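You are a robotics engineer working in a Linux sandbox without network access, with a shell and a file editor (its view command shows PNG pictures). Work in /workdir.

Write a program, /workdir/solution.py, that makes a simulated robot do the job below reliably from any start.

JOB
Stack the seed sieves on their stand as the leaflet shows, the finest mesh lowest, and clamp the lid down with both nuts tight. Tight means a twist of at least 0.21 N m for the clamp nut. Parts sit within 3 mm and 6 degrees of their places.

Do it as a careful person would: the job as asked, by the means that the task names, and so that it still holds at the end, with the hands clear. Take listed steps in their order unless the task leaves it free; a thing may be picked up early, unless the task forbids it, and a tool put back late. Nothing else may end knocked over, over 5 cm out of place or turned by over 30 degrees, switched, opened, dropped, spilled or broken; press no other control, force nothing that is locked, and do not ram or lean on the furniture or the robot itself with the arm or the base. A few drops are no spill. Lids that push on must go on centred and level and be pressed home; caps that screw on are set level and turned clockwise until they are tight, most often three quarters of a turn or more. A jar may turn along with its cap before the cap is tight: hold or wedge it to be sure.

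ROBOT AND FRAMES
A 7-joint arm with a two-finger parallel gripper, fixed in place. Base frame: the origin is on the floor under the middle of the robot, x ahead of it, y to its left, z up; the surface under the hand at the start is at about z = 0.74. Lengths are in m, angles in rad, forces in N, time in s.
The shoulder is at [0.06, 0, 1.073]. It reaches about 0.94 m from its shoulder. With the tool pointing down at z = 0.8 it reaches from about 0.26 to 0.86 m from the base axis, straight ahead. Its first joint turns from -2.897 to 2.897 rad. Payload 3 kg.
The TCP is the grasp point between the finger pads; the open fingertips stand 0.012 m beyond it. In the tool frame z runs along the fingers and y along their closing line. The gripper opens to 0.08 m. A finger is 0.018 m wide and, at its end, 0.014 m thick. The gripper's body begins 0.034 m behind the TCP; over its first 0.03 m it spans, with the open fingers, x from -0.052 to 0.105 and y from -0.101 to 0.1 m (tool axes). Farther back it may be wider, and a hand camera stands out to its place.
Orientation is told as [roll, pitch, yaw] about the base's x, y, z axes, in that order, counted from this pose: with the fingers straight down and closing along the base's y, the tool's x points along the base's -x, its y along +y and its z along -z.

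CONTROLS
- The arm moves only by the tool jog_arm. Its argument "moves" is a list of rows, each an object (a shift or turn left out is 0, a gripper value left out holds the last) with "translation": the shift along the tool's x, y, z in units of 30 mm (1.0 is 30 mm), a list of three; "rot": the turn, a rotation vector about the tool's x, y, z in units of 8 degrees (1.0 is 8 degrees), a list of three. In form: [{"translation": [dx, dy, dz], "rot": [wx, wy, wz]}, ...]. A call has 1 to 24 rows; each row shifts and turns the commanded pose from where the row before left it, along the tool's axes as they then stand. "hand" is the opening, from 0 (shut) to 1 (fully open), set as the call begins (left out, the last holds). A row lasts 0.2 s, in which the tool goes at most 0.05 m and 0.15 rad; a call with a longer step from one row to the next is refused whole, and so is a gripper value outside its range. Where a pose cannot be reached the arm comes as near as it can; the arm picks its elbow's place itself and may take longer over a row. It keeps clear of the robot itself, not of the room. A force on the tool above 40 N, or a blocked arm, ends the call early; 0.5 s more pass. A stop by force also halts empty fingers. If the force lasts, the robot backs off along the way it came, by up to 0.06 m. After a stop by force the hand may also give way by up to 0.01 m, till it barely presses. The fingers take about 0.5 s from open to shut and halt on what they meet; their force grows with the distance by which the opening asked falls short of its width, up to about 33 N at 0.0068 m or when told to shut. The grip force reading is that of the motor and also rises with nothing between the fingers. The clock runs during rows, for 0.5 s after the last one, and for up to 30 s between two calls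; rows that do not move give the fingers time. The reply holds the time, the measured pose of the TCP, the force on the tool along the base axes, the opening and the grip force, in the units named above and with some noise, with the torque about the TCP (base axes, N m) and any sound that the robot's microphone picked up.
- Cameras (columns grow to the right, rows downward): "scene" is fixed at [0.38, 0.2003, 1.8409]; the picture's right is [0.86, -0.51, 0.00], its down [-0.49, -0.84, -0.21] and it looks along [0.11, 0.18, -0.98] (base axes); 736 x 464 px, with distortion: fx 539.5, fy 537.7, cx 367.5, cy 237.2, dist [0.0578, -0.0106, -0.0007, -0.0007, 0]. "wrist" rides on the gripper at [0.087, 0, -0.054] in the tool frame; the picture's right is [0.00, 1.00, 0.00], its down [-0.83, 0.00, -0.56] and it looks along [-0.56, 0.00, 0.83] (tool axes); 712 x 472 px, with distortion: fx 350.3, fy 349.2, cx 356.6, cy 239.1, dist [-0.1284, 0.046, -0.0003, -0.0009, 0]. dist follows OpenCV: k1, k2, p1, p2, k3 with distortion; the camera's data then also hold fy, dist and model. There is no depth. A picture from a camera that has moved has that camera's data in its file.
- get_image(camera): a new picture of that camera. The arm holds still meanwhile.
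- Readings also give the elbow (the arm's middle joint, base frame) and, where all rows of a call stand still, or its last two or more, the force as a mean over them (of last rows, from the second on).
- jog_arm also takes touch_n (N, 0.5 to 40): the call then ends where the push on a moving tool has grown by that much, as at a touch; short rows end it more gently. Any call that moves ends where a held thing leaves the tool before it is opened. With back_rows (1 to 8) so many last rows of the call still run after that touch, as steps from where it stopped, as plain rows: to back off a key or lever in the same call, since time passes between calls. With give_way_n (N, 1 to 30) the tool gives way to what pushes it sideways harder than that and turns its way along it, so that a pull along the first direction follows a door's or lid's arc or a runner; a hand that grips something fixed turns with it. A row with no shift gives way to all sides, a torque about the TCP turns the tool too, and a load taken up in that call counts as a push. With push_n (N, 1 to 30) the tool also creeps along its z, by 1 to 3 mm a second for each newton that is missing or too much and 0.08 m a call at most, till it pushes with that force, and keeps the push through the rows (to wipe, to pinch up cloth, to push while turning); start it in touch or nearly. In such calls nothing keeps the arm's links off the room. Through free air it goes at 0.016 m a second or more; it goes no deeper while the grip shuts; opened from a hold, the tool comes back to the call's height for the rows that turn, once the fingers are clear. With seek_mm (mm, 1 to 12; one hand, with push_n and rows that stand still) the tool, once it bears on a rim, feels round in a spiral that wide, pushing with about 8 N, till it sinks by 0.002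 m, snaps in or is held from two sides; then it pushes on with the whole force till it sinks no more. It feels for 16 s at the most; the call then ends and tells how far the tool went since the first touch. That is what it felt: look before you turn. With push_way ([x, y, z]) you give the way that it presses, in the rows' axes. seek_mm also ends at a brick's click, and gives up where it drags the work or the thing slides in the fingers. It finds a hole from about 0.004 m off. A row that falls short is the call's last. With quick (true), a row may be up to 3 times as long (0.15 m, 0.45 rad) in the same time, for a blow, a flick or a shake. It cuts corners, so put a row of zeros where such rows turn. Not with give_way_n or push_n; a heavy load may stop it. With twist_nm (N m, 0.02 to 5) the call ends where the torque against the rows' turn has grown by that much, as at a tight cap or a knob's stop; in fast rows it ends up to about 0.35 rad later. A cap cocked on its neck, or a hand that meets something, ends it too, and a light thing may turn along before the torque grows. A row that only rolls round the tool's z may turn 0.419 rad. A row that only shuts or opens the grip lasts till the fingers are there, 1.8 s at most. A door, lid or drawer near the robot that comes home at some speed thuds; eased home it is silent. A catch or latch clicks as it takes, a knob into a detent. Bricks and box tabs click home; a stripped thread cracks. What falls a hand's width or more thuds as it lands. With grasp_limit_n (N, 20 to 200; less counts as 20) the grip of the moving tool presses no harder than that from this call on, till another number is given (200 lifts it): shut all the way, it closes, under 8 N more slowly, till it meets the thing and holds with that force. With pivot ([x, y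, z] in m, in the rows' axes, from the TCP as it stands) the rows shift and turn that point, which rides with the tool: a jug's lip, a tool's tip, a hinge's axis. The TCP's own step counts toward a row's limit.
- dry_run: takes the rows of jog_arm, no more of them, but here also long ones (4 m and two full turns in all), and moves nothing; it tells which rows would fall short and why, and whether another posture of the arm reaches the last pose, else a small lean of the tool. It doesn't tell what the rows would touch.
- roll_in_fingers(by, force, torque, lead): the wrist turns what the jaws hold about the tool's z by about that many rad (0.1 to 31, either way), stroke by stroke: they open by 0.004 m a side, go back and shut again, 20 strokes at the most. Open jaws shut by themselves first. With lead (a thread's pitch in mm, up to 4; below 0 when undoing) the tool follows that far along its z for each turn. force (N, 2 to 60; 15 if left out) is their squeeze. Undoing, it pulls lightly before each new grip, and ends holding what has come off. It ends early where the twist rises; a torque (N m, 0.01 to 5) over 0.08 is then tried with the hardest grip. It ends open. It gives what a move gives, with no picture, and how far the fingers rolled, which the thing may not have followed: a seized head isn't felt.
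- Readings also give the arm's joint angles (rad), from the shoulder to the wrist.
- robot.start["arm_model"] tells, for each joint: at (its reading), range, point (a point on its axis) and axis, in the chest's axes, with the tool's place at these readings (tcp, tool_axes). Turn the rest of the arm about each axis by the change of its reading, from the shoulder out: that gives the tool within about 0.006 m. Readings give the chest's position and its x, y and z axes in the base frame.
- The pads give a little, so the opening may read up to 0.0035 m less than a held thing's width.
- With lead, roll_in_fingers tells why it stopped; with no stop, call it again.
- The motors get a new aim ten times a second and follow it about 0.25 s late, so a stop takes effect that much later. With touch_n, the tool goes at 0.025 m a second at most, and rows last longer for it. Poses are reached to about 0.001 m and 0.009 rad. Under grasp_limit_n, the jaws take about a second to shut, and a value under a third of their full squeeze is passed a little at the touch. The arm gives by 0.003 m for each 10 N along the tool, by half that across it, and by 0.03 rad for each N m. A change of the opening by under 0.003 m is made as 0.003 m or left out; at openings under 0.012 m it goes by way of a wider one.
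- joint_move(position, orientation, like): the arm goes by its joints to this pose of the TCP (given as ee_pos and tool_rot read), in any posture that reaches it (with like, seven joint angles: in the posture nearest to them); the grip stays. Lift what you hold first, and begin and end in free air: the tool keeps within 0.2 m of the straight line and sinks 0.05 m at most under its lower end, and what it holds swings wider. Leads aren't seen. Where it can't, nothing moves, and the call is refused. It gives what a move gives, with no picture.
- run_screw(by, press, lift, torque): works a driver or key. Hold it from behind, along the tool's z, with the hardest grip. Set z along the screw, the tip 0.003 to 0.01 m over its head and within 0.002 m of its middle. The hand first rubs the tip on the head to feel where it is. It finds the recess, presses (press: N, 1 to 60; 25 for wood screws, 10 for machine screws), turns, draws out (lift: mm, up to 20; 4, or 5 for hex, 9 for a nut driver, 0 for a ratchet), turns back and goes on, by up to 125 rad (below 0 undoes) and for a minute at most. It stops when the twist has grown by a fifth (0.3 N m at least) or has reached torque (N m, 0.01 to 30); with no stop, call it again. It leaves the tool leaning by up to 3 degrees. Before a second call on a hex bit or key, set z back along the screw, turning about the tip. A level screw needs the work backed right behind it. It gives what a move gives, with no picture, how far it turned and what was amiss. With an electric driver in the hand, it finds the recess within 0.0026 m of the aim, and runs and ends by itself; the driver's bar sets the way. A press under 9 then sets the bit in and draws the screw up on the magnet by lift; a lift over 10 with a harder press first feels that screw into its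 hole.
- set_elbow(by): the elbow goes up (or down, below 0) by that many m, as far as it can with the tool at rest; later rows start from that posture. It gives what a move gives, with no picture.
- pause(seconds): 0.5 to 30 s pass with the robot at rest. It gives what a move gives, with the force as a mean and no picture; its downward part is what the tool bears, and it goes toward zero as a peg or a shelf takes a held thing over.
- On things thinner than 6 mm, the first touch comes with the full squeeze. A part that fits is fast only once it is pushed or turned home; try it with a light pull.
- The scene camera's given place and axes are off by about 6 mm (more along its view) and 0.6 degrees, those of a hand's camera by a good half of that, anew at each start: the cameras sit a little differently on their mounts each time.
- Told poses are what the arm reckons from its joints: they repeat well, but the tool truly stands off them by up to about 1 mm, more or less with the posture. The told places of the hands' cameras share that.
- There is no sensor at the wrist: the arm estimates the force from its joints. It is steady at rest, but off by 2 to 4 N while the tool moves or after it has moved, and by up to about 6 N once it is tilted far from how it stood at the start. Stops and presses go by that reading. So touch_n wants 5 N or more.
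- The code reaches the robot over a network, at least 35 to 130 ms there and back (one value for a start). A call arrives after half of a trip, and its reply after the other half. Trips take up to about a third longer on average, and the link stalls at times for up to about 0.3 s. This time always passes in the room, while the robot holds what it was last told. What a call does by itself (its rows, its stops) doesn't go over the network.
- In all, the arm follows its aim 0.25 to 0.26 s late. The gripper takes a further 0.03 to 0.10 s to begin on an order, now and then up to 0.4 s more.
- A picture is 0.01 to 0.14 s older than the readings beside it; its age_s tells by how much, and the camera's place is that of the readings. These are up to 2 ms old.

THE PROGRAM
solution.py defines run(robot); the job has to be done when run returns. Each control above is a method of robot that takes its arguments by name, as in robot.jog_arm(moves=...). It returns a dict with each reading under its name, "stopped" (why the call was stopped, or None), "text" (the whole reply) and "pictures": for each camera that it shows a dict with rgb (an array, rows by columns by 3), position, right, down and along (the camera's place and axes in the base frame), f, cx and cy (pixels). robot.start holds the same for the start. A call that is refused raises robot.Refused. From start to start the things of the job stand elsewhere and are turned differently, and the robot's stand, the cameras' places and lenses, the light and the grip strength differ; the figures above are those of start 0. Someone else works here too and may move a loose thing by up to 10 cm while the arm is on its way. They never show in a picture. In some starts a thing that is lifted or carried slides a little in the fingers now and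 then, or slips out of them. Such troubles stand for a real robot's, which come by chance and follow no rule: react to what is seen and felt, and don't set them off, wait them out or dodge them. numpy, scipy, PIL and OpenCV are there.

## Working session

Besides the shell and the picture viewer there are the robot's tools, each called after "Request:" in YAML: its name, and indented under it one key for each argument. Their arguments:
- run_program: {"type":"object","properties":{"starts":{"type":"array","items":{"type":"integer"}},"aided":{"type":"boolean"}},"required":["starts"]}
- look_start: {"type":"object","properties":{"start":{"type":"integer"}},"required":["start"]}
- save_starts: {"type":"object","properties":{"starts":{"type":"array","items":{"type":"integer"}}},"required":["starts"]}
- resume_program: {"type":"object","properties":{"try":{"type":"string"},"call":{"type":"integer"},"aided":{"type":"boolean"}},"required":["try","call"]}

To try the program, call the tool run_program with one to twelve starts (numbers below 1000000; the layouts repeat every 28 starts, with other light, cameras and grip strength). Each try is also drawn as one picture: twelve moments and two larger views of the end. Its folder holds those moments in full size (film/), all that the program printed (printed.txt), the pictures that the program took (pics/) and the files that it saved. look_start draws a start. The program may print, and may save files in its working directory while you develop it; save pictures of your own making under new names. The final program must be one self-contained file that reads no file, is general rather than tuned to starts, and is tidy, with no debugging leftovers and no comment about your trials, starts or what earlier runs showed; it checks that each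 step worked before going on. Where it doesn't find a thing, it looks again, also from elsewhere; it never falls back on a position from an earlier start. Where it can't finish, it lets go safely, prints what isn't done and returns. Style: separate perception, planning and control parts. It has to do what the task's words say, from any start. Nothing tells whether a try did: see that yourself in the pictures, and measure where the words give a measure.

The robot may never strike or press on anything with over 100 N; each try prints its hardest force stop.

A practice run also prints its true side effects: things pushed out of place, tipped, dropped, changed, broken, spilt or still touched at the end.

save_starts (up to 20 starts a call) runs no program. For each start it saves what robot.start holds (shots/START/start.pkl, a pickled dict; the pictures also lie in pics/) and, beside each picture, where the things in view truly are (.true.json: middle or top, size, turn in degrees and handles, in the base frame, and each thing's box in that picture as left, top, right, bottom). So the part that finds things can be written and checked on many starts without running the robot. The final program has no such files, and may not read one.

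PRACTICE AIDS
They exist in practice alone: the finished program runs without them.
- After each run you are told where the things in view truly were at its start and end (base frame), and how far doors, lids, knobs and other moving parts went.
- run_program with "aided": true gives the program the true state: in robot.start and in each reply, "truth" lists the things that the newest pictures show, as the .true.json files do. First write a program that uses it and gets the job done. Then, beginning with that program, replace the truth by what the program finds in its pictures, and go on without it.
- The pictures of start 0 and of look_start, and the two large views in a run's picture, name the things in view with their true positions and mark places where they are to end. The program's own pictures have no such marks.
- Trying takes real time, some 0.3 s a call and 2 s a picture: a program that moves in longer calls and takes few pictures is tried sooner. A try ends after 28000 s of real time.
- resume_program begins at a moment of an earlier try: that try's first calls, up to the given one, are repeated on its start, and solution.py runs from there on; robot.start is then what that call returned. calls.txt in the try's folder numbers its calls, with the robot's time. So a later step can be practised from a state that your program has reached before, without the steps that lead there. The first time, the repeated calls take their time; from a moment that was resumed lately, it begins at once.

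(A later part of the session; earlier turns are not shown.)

```bash
cd /workdir && ls && ls dev data runs shots | head -100 && cat dev/base.py
```

```text
data
dev
mont.py
pics
runs
shots
solution.py
start0
tab.py
tab2.py
v
data:
008

dev:
base.py
cal0.py
cam.py
e1.py
e2.py
e3.py
e4.py
e5.py
e6.py
e7.py
g1.py
geo.py

runs:
003_start0
004_start0
005_start8
006_start8
007_start8
008_start8
009_start8
010_start8

shots:
0
1
10
11
12
13
14
15
16
17
18
19
2
20
21
22
23
24
25
26
27
3
4
5
6
7
8
9
import numpy as np, cv2
from scipy.spatial.transform import Rotation as Rot
R0=np.diag([-1.,1,-1])
def Rz(a): return Rot.from_rotvec([0,0,a]).as_matrix()
def Ry(a): return Rot.from_rotvec([0,a,0]).as_matrix()
def Rx(a): return Rot.from_rotvec([a,0,0]).as_matrix()
def rpy2R(r): return Rot.from_euler('xyz',r).as_matrix()@R0
def R2rpy(R): return Rot.from_matrix(R@R0.T).as_euler('xyz')
def tool(yaw,pitch=0,roll=0): return Rz(yaw)@Ry(pitch)@Rx(roll)@R0
class A:
    def __init__(s,robot):
        s.r=robot; s.upd(robot.start); s.sync()
    def upd(s,d):
        s.d=d
        if 'ee_pos' in d: s.p=np.array(d['ee_pos']); s.R=rpy2R(d['tool_rot'])
        return d
    def sync(s): s.cp=s.p.copy(); s.cR=s.R.copy()
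    def rows(s,p,R,step=.045,ang=.14,n=None):
        p0,Ra=s.cp,s.cR
        rv=Rot.from_matrix(Ra.T@R).as_rotvec()
        n=n or max(1,int(np.ceil(max(np.linalg.norm(p-p0)/step,np.linalg.norm(rv)/ang))))
        out=[];Rc=Ra
        for i in range(n):
            out.append({'translation':(Rc.T@(p-p0)/n/.03).tolist(),'rot':(rv/n/np.radians(8)).tolist()})
            Rc=Rc@Rot.from_rotvec(rv/n).as_matrix()
        return out
    def go(s,p,R=None,step=.045,**k):
        p=np.array(p,float); R=s.cR if R is None else R
        rows=s.rows(p,R,step)
        for i in range(0,len(rows),24):
            d=s.upd(s.r.jog_arm(moves=rows[i:i+24],**k))
            if d['stopped']:
                s.sync(); return d
        s.cp,s.cR=p,R
        return d
    def hand(s,w,n=3,**k):
        return s.upd(s.r.jog_arm(moves=[{}]*n,hand=w/.08,**k))
    def pic(s,c='wrist'):
        return s.r.get_image(camera=c)
def truth(d,name):
    t=d['truth']
    if isinstance(t,dict): t=t['things']
    return [x for x in t if x['name']==name]
from scipy.optimize import least_squares
def fk(M,q):
    R=np.eye(3);t=np.zeros(3)
    for a,p,d in zip(np.array(M['axis']),np.array(M['point']),q-np.array(M['at'])):
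        Q=Rot.from_rotvec(a*d).as_matrix(); t=t+R@(p-Q@p); R=R@Q
    return R@M['tcp']+t+[0,0,1.073],R@np.array(M['tool_axes']).T
def ik(M,p,R):
    az=np.arctan2(p[1],p[0]-.06); y=np.arctan2(-R[1,0],-R[0,0]); j7=(az-y+.785+np.pi)%(2*np.pi)-np.pi-.785
    def f(x):
        a,b=fk(M,np.insert(x,2,0)); return np.r_[a-p,.2*Rot.from_matrix(b@R.T).as_rotvec()]
    r=least_squares(f,[az,.3,1.9,0,.9,j7]); return np.insert(r.x,2,0)
def short(d): return ' '.join(f"{k}={d[k]}" for k in('time','ee_pos','tool_rot','ft_force','torque','width','grasp_force','stopped') if k in d)+' '+' | '.join(l for l in d['text'].split('\n') if l.split(':')[0] not in('time','ee_pos','tool_rot','ft_force','torque','width','grasp_force','joint angles','elbow','chest position','chest axes',"joints allow a turn about the tool's z of"))
class B(A):
    def go(s,p,R=None,step=.045,**k):
        R=s.cR if R is None else R
        s.sync(); d=A.go(s,p,R,step,**k); s.cR=R; return d
    def jm(s,p,R):
        p=np.array(p,float);q=ik(s.r.start['arm_model'],p,R)
        d=s.upd(s.r.joint_move(position=p.tolist(),orientation=R2rpy(R).tolist(),like=q.tolist())); s.cR=R
        print('jm',q.round(2),d['joint angles'],d['time']); return d
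    def fine(s,p,R=None):
        for i in range(4):
            s.go(p,R); e=s.p-p; print('   err',(e*1e3).round(2),(Rot.from_matrix(s.R@s.cR.T).as_rotvec()*1e3).round(1))
            if np.linalg.norm(e)<.00025: break
class C(A):
    def jm(s,p,R):
        p=np.array(p,float);q=ik(s.r.start['arm_model'],p,R)
        d=s.upd(s.r.joint_move(position=p.tolist(),orientation=R2rpy(R).tolist(),like=q.tolist())); s.cR=R; s.cp=p
        return d
    def see(s,nm):
        d=s.pic(); print('   TRUE',[(x['name'],x['centre'],x['yaw'],x['tilt']) for n in (nm,'sieve stand') for x in truth(d,n)])
```

```bash
cd /workdir && cat dev/cam.py dev/cal0.py dev/geo.py dev/g1.py
```

```text
import numpy as np, cv2, pickle
from scipy.spatial.transform import Rotation as Rot
from scipy.optimize import least_squares
from base import *
class View:
    def __init__(s,pic):
        s.rgb=pic['rgb']; s.K=np.array([[pic['f'],0,pic['cx']],[0,pic['fy'],pic['cy']],[0,0,1]]); s.dist=np.array(pic['dist'],float)
        s.p0=np.array(pic['position'],float); s.R0=Rot.from_matrix(np.column_stack([pic['right'],pic['down'],pic['along']])).as_matrix()
        s.set(np.zeros(6))
    def set(s,x):
        s.p=s.p0+s.R0@x[:3]; s.R=s.R0@Rot.from_rotvec(x[3:6]).as_matrix()
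    def proj(s,P):
        q=(np.asarray(P)-s.p)@s.R; x=q[...,0]/q[...,2]; y=q[...,1]/q[...,2]
        k1,k2,p1,p2,k3=s.dist; r=x*x+y*y; g=1+r*(k1+r*(k2+r*k3))
        return np.stack([s.K[0,0]*(x*g+2*p1*x*y+p2*(r+2*x*x))+s.K[0,2],s.K[1,1]*(y*g+p1*(r+2*y*y)+2*p2*x*y)+s.K[1,2]],-1)
    def local(s,uv):
        n=cv2.undistortPointsIter(np.asarray(uv,float).reshape(-1,1,2),s.K,s.dist,None,None,(3,30,1e-9)).reshape(-1,2)
        n=np.column_stack([n,np.ones(len(n))]); return n/np.linalg.norm(n,axis=1)[:,None]
    def rays(s,uv): return s.local(uv)@s.R.T
    def plane(s,uv,z):
        r=s.rays(uv); return s.p+r*((z-s.p[2])/r[:,2])[:,None]
from cam import *
import sys,time
D=pickle.load(open(sys.argv[1],'rb')); L=[e for e in D['log'] if e['tag'] not in('hand','finger')]
V=[View(e['pic']) for e in L]
for e,v in zip(L,V):
    R=rpy2R(e['st']['tool_rot']); p=np.array(e['st']['ee_pos'])
    0 and print(e['tag'],np.round(R.T@(v.p0-p)*1e3,2),np.round(Rot.from_matrix(R.T@v.R0).as_euler('xyz',degrees=True),3),e['st']['joint angles'])
sift=cv2.SIFT_create(contrastThreshold=.01,enable_precise_upscale=True)
F=[]
for v in V:
    g=cv2.cvtColor(v.rgb,cv2.COLOR_RGB2GRAY); m=np.full(g.shape,255,np.uint8); m[335:,:240]=0; m[335:,475:]=0
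    k,d=sift.detectAndCompute(g,m); F.append((np.array([q.pt for q in k]),d,np.array([q.size for q in k])))
M=[]
for i in range(len(V)):
  for j in range(i):
    ms=cv2.BFMatcher().knnMatch(F[i][1],F[j][1],k=2)
    ms=[(m.queryIdx,m.trainIdx) for m,n in ms if m.distance<.7*n.distance and F[i][2][m.queryIdx]<8]
    if len(ms)<5: continue
    ms=np.array(ms); M.append([i,j,F[i][0][ms[:,0]],F[j][0][ms[:,1]]])
K0=V[0].K.copy()
def res(x,split=False):
    for v in V:
        v.set(x[:6]); v.K=K0.copy()
        if len(x)>6: v.K[0,0]+=x[6]*1e3;v.K[1,1]+=x[7]*1e3;v.K[0,2]+=x[8]*1e3;v.K[1,2]+=x[9]*1e3
    o=[]
    for i,j,a,b in M:
        ra=V[i].rays(a);rb=V[j].rays(b);t=V[j].p-V[i].p;t/=np.linalg.norm(t)
        na=np.cross(t,ra);nb=np.cross(t,rb)
        o.append(350*(na*rb).sum(1)/np.sqrt((na**2).sum(1)+(nb**2).sum(1)))
    return o if split else np.concatenate(o)
o=res(np.zeros(6),True)
M=[[i,j,a[abs(e)<8],b[abs(e)<8]] for (i,j,a,b),e in zip(M,o) if (abs(e)<8).sum()>max(5,.5*len(e))]
for n in (6,10):
    x=np.zeros(n)
    for sc in(2,.5,.3):
        r=least_squares(res,x,loss='cauchy',f_scale=sc,x_scale=1e-3);x=r.x
    e=res(x);print(np.round(x*1e3,2),len(e),np.median(abs(e)),np.median(abs(res(x*0))))

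    for m,e in zip(M,res(x,True)):
        if n==6 and len(e)>40: print(m[0],m[1],len(e),np.round(np.median(e),2),np.round(np.median(abs(e-np.median(e))),2))
from cam import *
def arc(eye,r,z,part='all',c=(0,0),n=60,pol=0,trim=0.):
    e=eye[:2]-np.array(c); a0=np.arctan2(e[1],e[0]); h=np.arccos(min(1,r/np.hypot(*e)))
    lo,hi={'all':(0,2*np.pi),'near':(-h+trim,h-trim),'far':(h+trim,2*np.pi-h-trim)}[part]
    a=a0+lo+(hi-lo)*(np.arange(n)+.5)/n
    return np.column_stack([c[0]+r*np.cos(a),c[1]+r*np.sin(a),0*a+z,-np.sin(a),np.cos(a),0*a,0*a+pol])
def seg(a,b,n=20,pol=0):
    a=np.array(a,float);b=np.array(b,float);t=(np.arange(n)[:,None]+.5)/n
    return np.column_stack([a+t*(b-a),np.tile((b-a)/np.linalg.norm(b-a),(n,1)),np.full(n,pol)])
def sides(eye,r,z0,z1,c=(0,0),n=20,pol=0):
    e=eye[:2]-np.array(c); a0=np.arctan2(e[1],e[0]); h=np.arccos(min(1,r/np.hypot(*e)))
    o=[]
    for s,(u,v) in((1,(z0,z1)),(-1,(z1,z0))):
        x,y=c[0]+r*np.cos(a0+s*h),c[1]+r*np.sin(a0+s*h); o.append(seg([x,y,u],[x,y,v],n,pol))
    return np.vstack(o)
def pn(v,E):
    uv=v.proj(E[:,:3]); t=v.proj(E[:,:3]+1e-5*E[:,3:6])-uv; t/=np.linalg.norm(t,axis=1)[:,None]
    return uv,np.column_stack([-t[:,1],t[:,0]])
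def search(v,E,r,mask=True):
    uv,n=pn(v,E); s=np.arange(-r-1,r+1.01,.25); t=np.column_stack([n[:,1],-n[:,0]])
    if not hasattr(v,'f'): v.f=cv2.GaussianBlur(v.rgb.astype('f4'),(0,0),.6)
    pr=0
    for k in(-1.5,0,1.5):
        q=(uv[:,None]+k*t[:,None]+s[None,:,None]*n[:,None]).astype('f4'); pr=pr+cv2.remap(v.f,q[...,0],q[...,1],cv2.INTER_CUBIC)/3
    g=(pr[:,4:]-pr[:,:-4]); s=s[2:-2]
    m=np.where(E[:,6:7]==0,np.linalg.norm(g,axis=2)/3**.5,g.mean(2)*E[:,6:7])
    k=m.argmax(1); ok=(k>0)&(k<len(s)-1); k=k.clip(1,len(s)-2); i=np.arange(len(k))
    a,b,c=m[i,k-1],m[i,k],m[i,k+1]; o=s[k]+.25*.5*(a-c)/np.minimum(a-2*b+c,-1e-6)
    ok&=(b>2)&(uv>4).all(1)&(uv<[707,467]).all(1)&(((E[:,:3]-v.p)@v.R)[:,2]>.02)
    if mask: ok&=~((uv[:,1]>325)&((uv[:,0]<240)|(uv[:,0]>475)))
    return uv+o[:,None]*n,n,ok*np.minimum(b/6,1).clip(0)
def fit(V,model,par,free,rs=(5,3,2,1.5),mask=True,out=None,zoom=2):
    par=dict(par)
    for r in rs:
        O=[search(v,model(par,v),r,mask) for v in V]
        def res(x):
            p={**par,**dict(zip(free,x))}
            return np.concatenate([np.nan_to_num(w*((v.proj(model(p,v)[:,:3])-q)*n).sum(1))[w>0] for v,(q,n,w) in zip(V,O)])
        s=least_squares(res,[par[k] for k in free],loss='cauchy',f_scale=r/4,x_scale=1e-3)
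        par.update(zip(free,s.x))
    print({k:round(float(par[k])*1e3,2) for k in free},'res',round(np.median(abs(s.fun)),3),len(s.fun))
    if out:
        T=[]
        for v,(q,n,w) in zip(V,O):
            if (w>0).sum()<5: continue
            uv=v.proj(model(par,v)[:,:3]); lo=uv[w>0].min(0)-10; hi=uv[w>0].max(0)+10; k=480/(hi-lo).max()
            im=cv2.warpAffine(v.rgb[...,::-1],np.array([[k,0,-lo[0]*k],[0,k,-lo[1]*k]]),(480,480),flags=cv2.INTER_CUBIC)
            for u,ww in zip(((uv-lo)*k).clip(-999,9999),w): cv2.circle(im,(int(u[0]+.5),int(u[1]+.5)),1,(0,255,0) if ww>0 else (0,0,255),-1)
            T.append(im)
        T=T[:8]
        while len(T)%4: T.append(T[0]*0)
        cv2.imwrite(out,np.vstack([np.hstack(T[i:i+4]) for i in range(0,len(T),4)]))
    return par
from geo import *
D=pickle.load(open('../runs/005_start8/log.pkl','rb'));L=D['log']
X=np.array([-0.9,1.18,-3.97,-0.03,4.49,3.32])*1e-3
def views(*tags):
    o=[]
    for e in L:
        if e['tag'] in tags: v=View(e['pic']); v.set(X); v.st=e['st']; o.append(v)
    return o
def stand(p,v):
    c=np.array([p['x'],p['y']]); d=np.array([np.cos(p['a']),np.sin(p['a'])]); e=v.p
    o=[arc(e,p['ri'],p['zr'],'all',c),arc(e,p['ro'],p['zr'],'all',c)]
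    for s in(-1,1):
        q=c+s*p['h']*d
        o+=[sides(e,p['rp'],.77,.92,q,30),sides(e,p['rs'],.928,.95,q,10),arc(e,p['rt'],p['zt'],'all',q,16),arc(e,p['rp']-.001,p['zs'],'near',q,10)]
    n=np.array([-d[1],d[0]])
    for s in(-1,1):
        if (e[:2]-c)@(s*n)<p['w']: o.append(seg([*(c+s*n*p['w']-.07*d),p['zb']],[*(c+s*n*p['w']+.07*d),p['zb']]))
        else: o.append(seg([9,9,0],[9,9,1]))
        if (e[:2]-c)@(s*d)<.07: o.append(seg([*(c+s*d*p['l']-.045*n),p['zb']],[*(c+s*d*p['l']+.045*n),p['zb']]))
        else: o.append(seg([9,9,0],[9,9,1]))
    return np.vstack(o)
p=dict(x=.598,y=.207,a=np.radians(-70),ri=.036,ro=.041,zr=.76,h=.068,rp=.007,rs=.004,rt=.003,zt=.953,zs=.925,w=.055,l=.08,zb=.754)
fit(views('stand','roll','pitch','side')[::-1],stand,p,list(p),out='../v/a.png',rs=(6,4,3,2,1.5))
def sieve(p,v):
    c=(p['x'],p['y']);e=v.p
    return np.vstack([arc(e,p['ro'],p['zt'],'far',c),arc(e,p['ri'],p['zt'],'near',c,30,trim=.3),arc(e,p['ro'],p['zb'],'near',c,30),arc(e,p['rm'],p['zm'],'far',c,30,trim=.5)])
for x,y in((.564,.489),(.672,.512),(.543,.592),(.694,.409)):
    p=dict(x=x,y=y,ro=.038,ri=.0355,zt=.775,zb=.75,rm=.031,zm=.752)
    fit(views('tray'),sieve,p,list(p),out='../v/b.png' if x==.543 else None)
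def lid(p,v):
    c=(p['x'],p['y']);e=v.p
    return np.vstack([arc(e,p['ro'],p['zt'],'far',c),arc(e,p['ro'],p['zb'],'near',c,30),arc(e,p['rk'],p['zk'],'far',c,30),arc(e,p['rk'],p['zt'],'near',c,30),sides(e,p['rk'],p['zt'],p['zk'],c,8)])
p=dict(x=.722,y=-.035,ro=.038,zt=.754,zb=.75,rk=.01,zk=.772);fit(views('tray2'),lid,p,list(p))
def wash(p,v):
    c=(p['x'],p['y']);e=v.p
    return np.vstack([arc(e,p['ro'],p['zt'],'all',c,pol=-1),arc(e,p['ri'],p['zt'],'all',c,30,pol=1)])
for x,y in((.734,-.112),(.745,-.171)):
    p=dict(x=x,y=y,ro=.011,zt=.755,ri=.0042);fit(views('tray2'),wash,p,list(p))
def nut(p,v):
    c=(p['x'],p['y']);e=v.p
    return np.vstack([arc(e,p['ro'],p['zt'],'far',c,pol=1),arc(e,p['ri'],p['zt'],'all',c,30,pol=1),arc(e,p['ro'],p['zb'],'near',c,pol=1)])
for x,y,z in((.859,-.076,.755),(.763,.095,.76)):
    p=dict(x=x,y=y,ro=.014,zt=z,ri=.004,zb=z-.015);fit(views('tray2','stand'),nut,p,list(p))
def bar(p,v):
    c=np.array([p['x'],p['y']]); d=np.array([np.cos(p['a']),np.sin(p['a'])]); e=v.p
    return np.vstack([arc(e,p['ri'],p['zt'],'all',c+s*p['h']*d,30,pol=1) for s in(-1,1)])
p=dict(x=.654,y=-.116,a=np.radians(-80),ri=.0045,zt=.763,h=.068);fit(views('tray2'),bar,p,list(p))
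```

```bash
cd /workdir && cat dev/e5.py dev/e6.py dev/e7.py mont.py; cat shots/0/pics/000_scene.true.json | head -80
```

```text
def run(robot):
    a=C(robot)
    c=np.array([.59847,.20677,0]); F=-1.21878+np.pi/2; Z=np.array([0,0,1.])
    f=Rz(F)[:,0]; l=Rz(F)[:,1]
    def pick(nm,p,R,z,w,back=0):
        a.jm(p+Z*1.03-back,R)
        print(nm,'over',short(a.go(p+Z*(z+.04),R,hand=w/.08))); a.see(nm)
        print('down',short(a.go(p+Z*z,R,touch_n=8)))
        print('shut',short(a.hand(0,4))); a.see(nm)
        print('up',short(a.go(p+Z*(z+.05),R,step=.015))); a.see(nm)
        a.go(p+Z*1.03-back)
    def place(nm,p,R,z,w,h=.02):
        a.jm(p+Z*1.03,R)
        print('in',short(a.go(p+Z*(z+h),R,touch_n=7))); a.see(nm)
        print('set',short(a.go(p+Z*(z-.004),R,step=.002,touch_n=6)))
        print('pause',short(a.upd(robot.pause(seconds=.5)))); a.see(nm)
        if w:
            print('open',short(a.hand(w,3))); a.see(nm)
            a.go(p+Z*(z+.05),R); a.see(nm)
            a.go(p+Z*1.03)
    for i,nm in enumerate(('catch pan','blue sieve','green sieve','yellow sieve','orange sieve','red sieve')):
        t=np.array(truth(robot.start,nm)[0]['centre']); t[2]=0
        az=np.arctan2(t[1],t[0]-.06); 
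        g=az+(.8 if nm=='yellow sieve' else 0)
        tilt=.17 if nm=='orange sieve' else 0
        R=Rz(az)@Ry(-tilt)@Rz(-az)@tool(g+np.pi/2); p=t-Rz(g)[:,0]*.0365
        pick(nm,p,R,.769,.02,Rz(az)[:,0]*.25*tilt)
        place(nm,c-Rz(F+.1)[:,0]*.0365,tool(F+np.pi/2+.1),.786+.024*i-.006,.016)
    pick('sieve lid',np.array([.7222,-.0354,0]),tool(-.05),.769,.04)
    place('sieve lid',c,tool(F+.9),.925,.04)
    pick('clamp bar',np.array([.6537,-.1165,0]),tool(-1.3933+np.pi),.763,.045)
    place('clamp bar',c,tool(F+np.pi/2),.938,.045,.035)
    for s,p in((1,[.734,-.1123,0]),(-1,[.7446,-.1713,0])):
        pick('steel washer',np.array(p),tool(-1.3933+np.pi/2),.760,.04)
        place('steel washer',c+s*.066*l,tool(F),.946,.04,.025)
    pick('clamp nut',np.array([.8585,-.0758,0]),tool(-.1,-.1),.755,.045,.04*f)
    place('clamp nut',c+.066*l,tool(F,-.1),.96,0,.02)
def run(robot):
    a=C(robot); print(robot.start.keys())
    c=np.array([.59847,.20677,0]); F=-1.21878+np.pi/2; Z=np.array([0,0,1.])
    f=Rz(F)[:,0]; l=Rz(F)[:,1]; p=c+.066*l; nm='clamp nut'
    print(short(a.hand(.04))); a.see(nm)
    print(short(a.go(p+Z*.963,tool(F),step=.002))); a.see(nm)
    for by in (3,6.28,12.56,31,31):
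        d=a.upd(robot.roll_in_fingers(by=by,force=20,torque=.3,lead=1.25)); print(by,short(d)); a.see(nm)
    print(d['text'],d.keys())
def run(robot):
    a=C(robot)
    c=np.array([.59847,.20677,0]); F=-1.21878+np.pi/2; Z=np.array([0,0,1.])
    f=Rz(F)[:,0]; l=Rz(F)[:,1]; p=c+.066*l; nm='clamp nut'
    def yaw(): return [(x['centre'][2],x['yaw']) for x in truth(a.pic(),nm)][0]
    a.hand(.04)
    a.go(p+Z*.9605,tool(F),step=.002)
    def turn(deg,n=1,**k):
        d=a.upd(robot.jog_arm(moves=[{'rot':[0,0,deg/n/8]}]*n,**k)); return (round(np.degrees(d['tool_rot'][2]),1),d['torque'][2],d['ft_force'][2],d['width'],d['stopped'])
    for i in range(5):
        print(a.hand(0,4)['width']); a.hand(.04); print('open',turn(-15,3))
    print('open cw',[turn(2) for i in range(5)])
    a.hand(0,4); print('free cw',[turn(2) for i in range(5)],yaw())
    d=a.upd(robot.roll_in_fingers(by=31,force=20,torque=.3,lead=1.25)); print(short(d),yaw())
    d=a.upd(robot.roll_in_fingers(by=31,force=20,torque=.3,lead=1.25)); print(short(d),yaw())
    print('open ccw',[turn(-2) for i in range(3)])
    a.hand(0,4); print(yaw())
    for i in range(10): print('ccw',turn(-1.5),yaw())
    print(turn(-45,6),yaw())
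    print(turn(20,6),yaw())
    for i in range(28): print('cw',turn(2.5),yaw())
    print(short(a.d))
import sys,cv2,numpy as np
# mont.py out cols scale files...
out,cols,sc=sys.argv[1],int(sys.argv[2]),float(sys.argv[3])
ims=[]
for f in sys.argv[4:]:
    crop=None
    if '@' in f: f,c=f.split('@'); crop=list(map(int,c.split(',')))
    im=cv2.imread(f)
    if crop: im=im[crop[1]:crop[3],crop[0]:crop[2]]
    im=cv2.resize(im,None,fx=sc,fy=sc,interpolation=cv2.INTER_CUBIC if sc>1 else cv2.INTER_AREA)
    cv2.putText(im,'/'.join(f.split('/')[-3:]),(4,12),0,.4,(0,255,255),1)
    ims.append(im)
h=max(i.shape[0] for i in ims);w=max(i.shape[1] for i in ims)
ims=[cv2.copyMakeBorder(i,0,h-i.shape[0],0,w-i.shape[1],0) for i in ims]
while len(ims)%cols: ims.append(ims[0]*0)
cv2.imwrite(out,np.vstack([np.hstack(ims[i:i+cols]) for i in range(0,len(ims),cols)]))
{"time_s": 0.0, "things": [{"name": "sieve stand", "centre": [0.522, 0.402, 0.846], "size": [0.16, 0.11, 0.213], "yaw": -62.0, "tilt": 0, "foot_top_z": [0.74, 0.953], "box": [341, 182, 430, 271]}, {"name": "catch pan", "centre": [0.503, 0.591, 0.76], "size": [0.077, 0.077, 0.03], "yaw": -59.0, "tilt": 0, "foot_top_z": [0.745, 0.775], "box": [311, 139, 348, 177]}, {"name": "blue sieve", "centre": [0.3, 0.713, 0.76], "size": [0.077, 0.077, 0.03], "yaw": -59.0, "tilt": 0, "foot_top_z": [0.745, 0.775], "box": [196, 139, 236, 177]}, {"name": "green sieve", "centre": [0.448, 0.68, 0.76], "size": [0.077, 0.077, 0.03], "yaw": -59.0, "tilt": 0, "foot_top_z": [0.745, 0.775], "box": [266, 117, 304, 156]}, {"name": "yellow sieve", "centre": [0.409, 0.533, 0.76], "size": [0.077, 0.077, 0.03], "yaw": -59.0, "tilt": 0, "foot_top_z": [0.745, 0.775], "box": [285, 183, 323, 222]}, {"name": "orange sieve", "centre": [0.394, 0.77, 0.76], "size":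 [0.077, 0.077, 0.03], "yaw": -59.0, "tilt": 0, "foot_top_z": [0.745, 0.775], "box": [223, 96, 262, 134]}, {"name": "red sieve", "centre": [0.332, 0.612, 0.76], "size": [0.077, 0.077, 0.03], "yaw": -80.0, "tilt": 0, "foot_top_z": [0.745, 0.775], "box": [233, 171, 272, 209]}, {"name": "sieve lid", "centre": [0.617, 0.257, 0.758], "size": [0.076, 0.076, 0.027], "yaw": 130.0, "tilt": 0, "foot_top_z": [0.745, 0.772], "box": [442, 247, 480, 284]}, {"name": "clamp bar", "centre": [0.659, 0.109, 0.758], "size": [0.162, 0.024, 0.01], "yaw": -58.0, "tilt": 0, "foot_top_z": [0.753, 0.763], "box": [480, 293, 562, 341]}, {"name": "steel washer", "centre": [0.732, 0.144, 0.754], "size": [0.022, 0.022, 0.002], "yaw": -58.0, "tilt": 0, "foot_top_z": [0.753, 0.755], "box": [534, 278, 546, 289]}, {"name": "steel washer", "centre": [0.764, 0.093, 0.754], "size": [0.022, 0.022, 0.002], "yaw": -58.0, "tilt": 0, "foot_top_z": [0.753, 0.755], "box": [563, 291, 574, 303]}, {"name": "clamp nut", "centre": [0.858, 0.135, 0.752], "size": [0.028, 0.028, 0.015], "yaw": -131.0, "tilt": 0, "foot_top_z": [0.745, 0.76], "box": [587, 248, 603, 263]}, {"name": "clamp nut", "centre": [0.741, 0.266, 0.752], "size": [0.028, 0.028, 0.015], "yaw": -6.0, "tilt": 0, "foot_top_z": [0.745, 0.76], "box": [501, 223, 517, 238]}, {"name": "clamp parts tray", "centre": [0.696, 0.192, 0.746], "size": [0.33, 0.24, 0.013], "yaw": -58.0, "tilt": 0, "foot_top_z": [0.74, 0.753], "box": [412, 187, 611, 366]}]}
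```

View /workdir/start0/pics/000_scene.png

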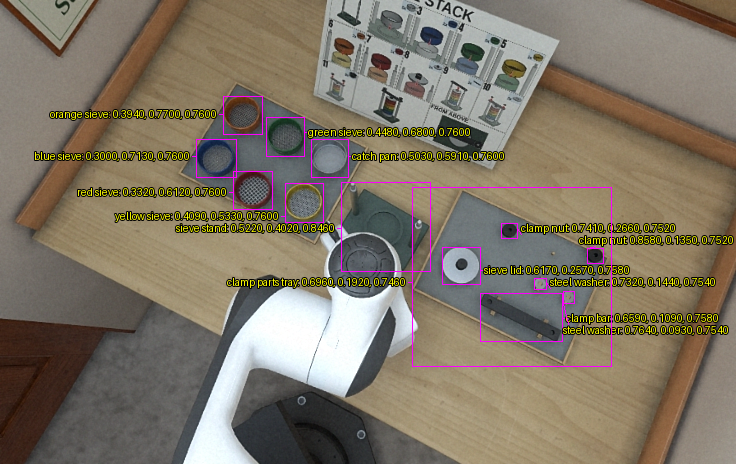

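View /workdir/start0/pics/000_wrist.png

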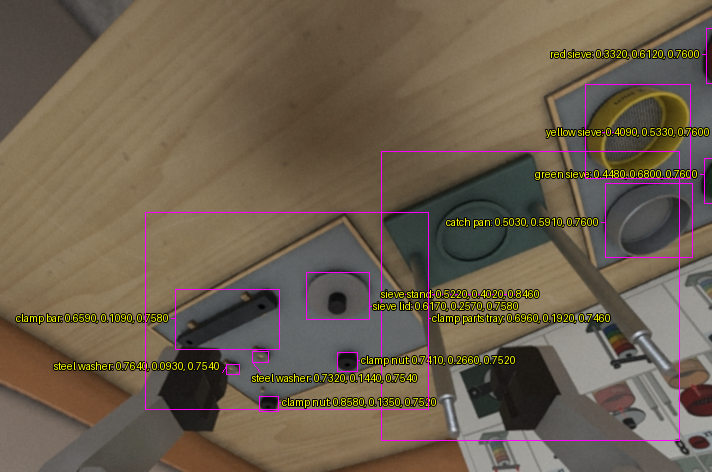

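```bash
cd /workdir && cat tab2.py; python tab2.py; ls data/008/pics | head -20; ls runs/*; python - <<'E'
import pickle
d=pickle.load(open('shots/0/start.pkl','rb'))
print(d.keys()); print(d['arm_model']); print(d['text']); print({k:(v if k!='rgb' else v.shape) for k,v in d['pictures']['wrist'].items()})
E
```

```text
import json,pickle,numpy as np,sys
sys.path.insert(0,'dev')
from cam import *
np.set_printoptions(suppress=True)
for s in range(28):
    d=pickle.load(open(f'shots/{s}/start.pkl','rb'))
    t=json.load(open(f'shots/{s}/pics/000_scene.true.json'))['things']+json.load(open(f'shots/{s}/pics/000_wrist.true.json'))['things']
    st=t[0];c=np.array(st['centre']);F=np.radians(st['yaw']+90)
    v=View(d['pictures']['wrist']);R=rpy2R(d['tool_rot'])
    o={}
    for x in t:
        if x['name'] in('sieve leaflet','clamp nut','sieve lid'): o[str(x['centre'])]=f"{x['name'][6:]} {(Rz(-F)@(x['centre']-c))[:2].round(3)}"+(f" {x['size']} y{x['yaw']-st['yaw']}" if 'leaf' in x['name'] else f" r{np.hypot(x['centre'][0]-.06,x['centre'][1]):.3f}")
    print(s,np.round(R.T@(v.p0-d['ee_pos'])*1e3,1),np.round(Rot.from_matrix(R.T@v.R0).as_euler('xyz',degrees=True),2),v.K[[1,0,1],[1,2,2]],round(np.degrees(F-np.arctan2(c[1],c[0]-.06))),*o.values())
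0 [ 85.6   0.1 -53.2] [-34.25  -0.04  90.01] [349.2 356.6 239.1] -13 lid [ 0.016 -0.173] r0.613 nut [ 0.171 -0.393] r0.809 nut [ 0.13  -0.223] r0.731
1 [ 85.5  -0.2 -53.4] [-34.31  -0.05  89.96] [349.2 356.6 239.1] -8 lid [ 0.074 -0.163] r0.684 nut [ 0.152 -0.265] r0.778 nut [ 0.194 -0.387] r0.854
2 [ 85.4   0.1 -53.3] [-34.23   0.02  90.03] [349.2 356.6 239.1] -1 lid [ 0.076 -0.234] r0.684 nut [ 0.126 -0.443] r0.820 nut [ 0.086 -0.335] r0.732 leaflet [ 0.295 -0.055] [0.42, 0.193, 0.265] y-7.0
3 [ 85.4   0.  -53.3] [-34.25  -0.07  89.98] [349.2 356.6 239.1] -10 lid [ 0.049 -0.174] r0.672 nut [ 0.121 -0.259] r0.755 nut [ 0.151 -0.306] r0.795
4 [ 85.3  -0.1 -53.4] [-34.3    0.06  89.99] [349.2 356.6 239.1] -5 lid [ 0.106 -0.223] r0.598 nut [ 0.201 -0.33 ] r0.724 nut [ 0.285 -0.418] r0.838
5 [ 85.7  -0.2 -53.1] [-34.23   0.09  90.04] [349.2 356.6 239.1] -9 lid [-0.048 -0.17 ] r0.547 nut [ 0.129 -0.417] r0.790 nut [ 0.136 -0.308] r0.758
6 [ 85.3  -0.2 -53.6] [-34.17  -0.09  89.97] [349.2 356.6 239.1] 2 lid [ 0.088 -0.182] r0.596 nut [ 0.193 -0.327] r0.749 nut [ 0.225 -0.438] r0.834 leaflet [0.354 0.046] [0.42, 0.193, 0.265] y7.0
7 [ 85.3   0.2 -53.1] [-34.29   0.01  90.06] [349.2 356.6 239.1] -7 lid [ 0.006 -0.153] r0.517 nut [ 0.122 -0.16 ] r0.633 nut [ 0.206 -0.339] r0.761
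8 [ 85.4   0.1 -53.4] [-34.16   0.01  90.01] [349.2 356.6 239.1] -1 lid [ 0.034 -0.27 ] r0.663 nut [ 0.148 -0.355] r0.803 nut [ 0.117 -0.162] r0.709
9 [ 85.3   0.1 -53.5] [-34.29  -0.01  89.87] [349.2 356.6 239.1] 2 lid [ 0.092 -0.231] r0.661 nut [ 0.139 -0.459] r0.814 nut [ 0.114 -0.307] r0.713
10 [ 85.5  -0.1 -53.7] [-34.23   0.02  89.89] [349.2 356.6 239.1] -10 lid [ 0.067 -0.232] r0.693 nut [ 0.176 -0.316] r0.818 nut [ 0.132 -0.38 ] r0.795
11 [ 85.6   0.3 -53.3] [-34.17  -0.01  89.99] [349.2 356.6 239.1] -12 lid [ 0.074 -0.201] r0.604 nut [ 0.136 -0.346] r0.700 nut [ 0.097 -0.463] r0.714
12 [ 85.5   0.2 -53.6] [-34.18  -0.    89.96] [349.2 356.6 239.1] -2 lid [ 0.099 -0.224] r0.622 nut [ 0.139 -0.342] r0.706 nut [ 0.155 -0.433] r0.765
13 [ 85.6   0.1 -53.4] [-34.24  -0.04  89.99] [349.2 356.6 239.1] -3 lid [ 0.071 -0.174] r0.618 nut [ 0.166 -0.296] r0.744 nut [ 0.178 -0.454] r0.825
14 [ 85.6   0.1 -53.3] [-34.21  -0.06  89.91] [349.2 356.6 239.1] 3 lid [-0.007 -0.17 ] r0.607 nut [ 0.108 -0.419] r0.822 nut [ 0.129 -0.299] r0.782
15 [ 85.5   0.3 -53.1] [-34.27  -0.01  90.03] [349.2 356.6 239.1] -10 lid [ 0.084 -0.234] r0.643 nut [ 0.189 -0.284] r0.757 nut [ 0.14  -0.417] r0.754
16 [ 85.6   0.  -53.5] [-34.2   -0.09  89.96] [349.2 356.6 239.1] -6 lid [ 0.097 -0.216] r0.688 nut [ 0.193 -0.289] r0.800 nut [ 0.227 -0.35 ] r0.851
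17 [ 85.7   0.1 -53.3] [-34.27   0.    89.96] [349.2 356.6 239.1] -10 lid [ 0.038 -0.223] r0.663 nut [ 0.13 -0.44] r0.816 nut [ 0.099 -0.386] r0.766
18 [ 85.2   0.  -53.5] [-34.26  -0.01  89.95] [349.2 356.6 239.1] -13 lid [ 0.083 -0.231] r0.613 nut [ 0.137 -0.129] r0.656 nut [ 0.135 -0.415] r0.720
19 [ 85.5   0.1 -53.5] [-34.18   0.08  89.96] [349.2 356.6 239.1] -4 lid [ 0.094 -0.165] r0.606 nut [ 0.217 -0.356] r0.785 nut [ 0.142 -0.269] r0.682
20 [ 85.6   0.1 -53.4] [-34.23   0.1   90.06] [349.2 356.6 239.1] 0 lid [ 0.091 -0.161] r0.675 nut [ 0.169 -0.312] r0.797 nut [ 0.202 -0.438] r0.883
21 [ 85.6   0.3 -53.2] [-34.21  -0.04  90.07] [349.2 356.6 239.1] 9 lid [ 0.003 -0.263] r0.733 nut [ 0.12  -0.304] r0.855 nut [ 0.063 -0.417] r0.868
22 [ 85.4   0.3 -53.2] [-34.25  -0.08  90.06] [349.2 356.6 239.1] -6 lid [ 0.074 -0.176] r0.614 nut [ 0.149 -0.276] r0.712 nut [ 0.145 -0.4  ] r0.756
23 [ 85.3  -0.  -53.5] [-34.27   0.1   90.09] [349.2 356.6 239.1] -4 lid [ 0.071 -0.181] r0.627 nut [ 0.124 -0.261] r0.700 nut [ 0.173 -0.361] r0.783
24 [ 85.4   0.2 -53.7] [-34.11   0.04  89.99] [349.2 356.6 239.1] -4 lid [ 0.164 -0.131] r0.661 nut [ 0.309 -0.39 ] r0.875 nut [ 0.219 -0.229] r0.736
25 [ 85.3   0.  -53.1] [-34.21   0.01  89.91] [349.2 356.6 239.1] -1 lid [-0.047 -0.174] r0.526 nut [ 0.116 -0.289] r0.719 nut [ 0.161 -0.214] r0.736
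26 [ 85.5  -0.1 -53.6] [-34.22  -0.03  89.97] [349.2 356.6 239.1] -5 lid [ 0.038 -0.176] r0.645 nut [ 0.067 -0.34 ] r0.722 nut [ 0.085 -0.405] r0.766
27 [ 85.5   0.  -53.4] [-34.17  -0.07  89.93] [349.2 356.6 239.1] 5 lid [-0.068 -0.198] r0.502 nut [ 0.034 -0.447] r0.731 nut [ 0.078 -0.319] r0.689
000_scene.json
000_scene.png
000_wrist.json
000_wrist.png
004_wrist.json
004_wrist.png
007_wrist.json
007_wrist.png
010_wrist.json
010_wrist.png
015_wrist.json
015_wrist.png
018_wrist.json
018_wrist.png
021_wrist.json
021_wrist.png
023_wrist.json
023_wrist.png
028_wrist.json
028_wrist.png
runs/003_start0:
calls.txt
film.png
printed.txt
solution.py

runs/004_start0:
calls.txt
film
film.png
pics
printed.txt
solution.py

runs/005_start8:
calls.txt
film
film.png
log.pkl
pics
printed.txt
solution.py

runs/006_start8:
calls.txt
film
film.png
pics
printed.txt
solution.py

runs/007_start8:
calls.txt
film
film.png
pics
printed.txt
solution.py

runs/008_start8:
calls.txt
film
film.png
pics
printed.txt
solution.py

runs/009_start8:
calls.txt
film
film.png
pics
printed.txt
solution.py

runs/010_start8:
calls.txt
film
film.png
pics
printed.txt
solution.py
dict_keys(['stopped', 'text', 'time', 'ee_pos', 'tool_rot', 'ft_force', 'torque', 'width', 'grasp_force', 'joint angles', 'elbow', 'chest position', 'chest axes', 'pictures', 'arm_model'])
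{'at': [0.67335, -0.21799, 0.00419, 2.48133, 0.00017, 0.8786, 0.67405], 'range': [[-2.86234, 2.86234], [-1.72788, 1.72788], [-2.86234, 2.86234], [0.10472, 3.03687], [-2.86234, 2.86234], [-0.57596, 3.12414], [-3.64774, 2.07694]], 'point': [[0.06, 0.0, 0.0], [0.06, 0.0, 0.0], [0.0066, -0.0426, 0.3085], [0.0693, 0.0079, 0.3264], [0.3408, 0.226, 0.1447], [0.3408, 0.226, 0.1447], [0.4094, 0.281, 0.0376]], 'axis': [[0.0, 0.0, 1.0], [-0.6236, 0.7817, 0.0], [-0.169, -0.1348, 0.9763], [-0.6267, 0.7792, -0.0009], [0.6, 0.4819, -0.6385], [-0.6266, 0.7793, -0.0007], [0.0001, -0.0008, -1.0]], 'slides': [False, False, False, False, False, False, False], 'tcp': [0.4094, 0.281, -0.0624], 'tool_axes': [[-1.0, -0.0032, -0.0001], [-0.0032, 1.0, -0.0008], [0.0001, -0.0008, -1.0]]}
time: 0.0
ee_pos: [0.4093, 0.281, 1.0106]
tool_rot: [0.0, 0.0, 0.004]
ft_force: [0.0, 0.0, 0.0]
torque: [0.0, 0.0, 0.0]
width: 0.08
grasp_force: 0.0
joint angles: [0.674, -0.218, 0.003, 2.482, 0.0, 0.878, 0.674]
elbow: [0.0688, 0.008, 1.3991]
chest position: [0.0002, -0.0, 1.073]
chest axes: [[1.0, 0.0004, 0.0], [-0.0004, 1.0, 0.0], [0.0, 0.0, 1.0]]
{'position': array([0.3237, 0.2808, 1.0638]), 'right': array([-3.9e-03,  1.0e+00, -7.0e-04]), 'down': array([0.8267, 0.0036, 0.5628]), 'along': array([ 0.5628,  0.0016, -0.8267]), 'f': 350.3, 'cx': 356.6, 'cy': 239.1, 'fy': 349.2, 'dist': array([-0.1284,  0.046 , -0.0003, -0.0009,  0.    ]), 'model': 'radial', 'age_s': 0.035, 'rgb': (472, 712, 3)}
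```

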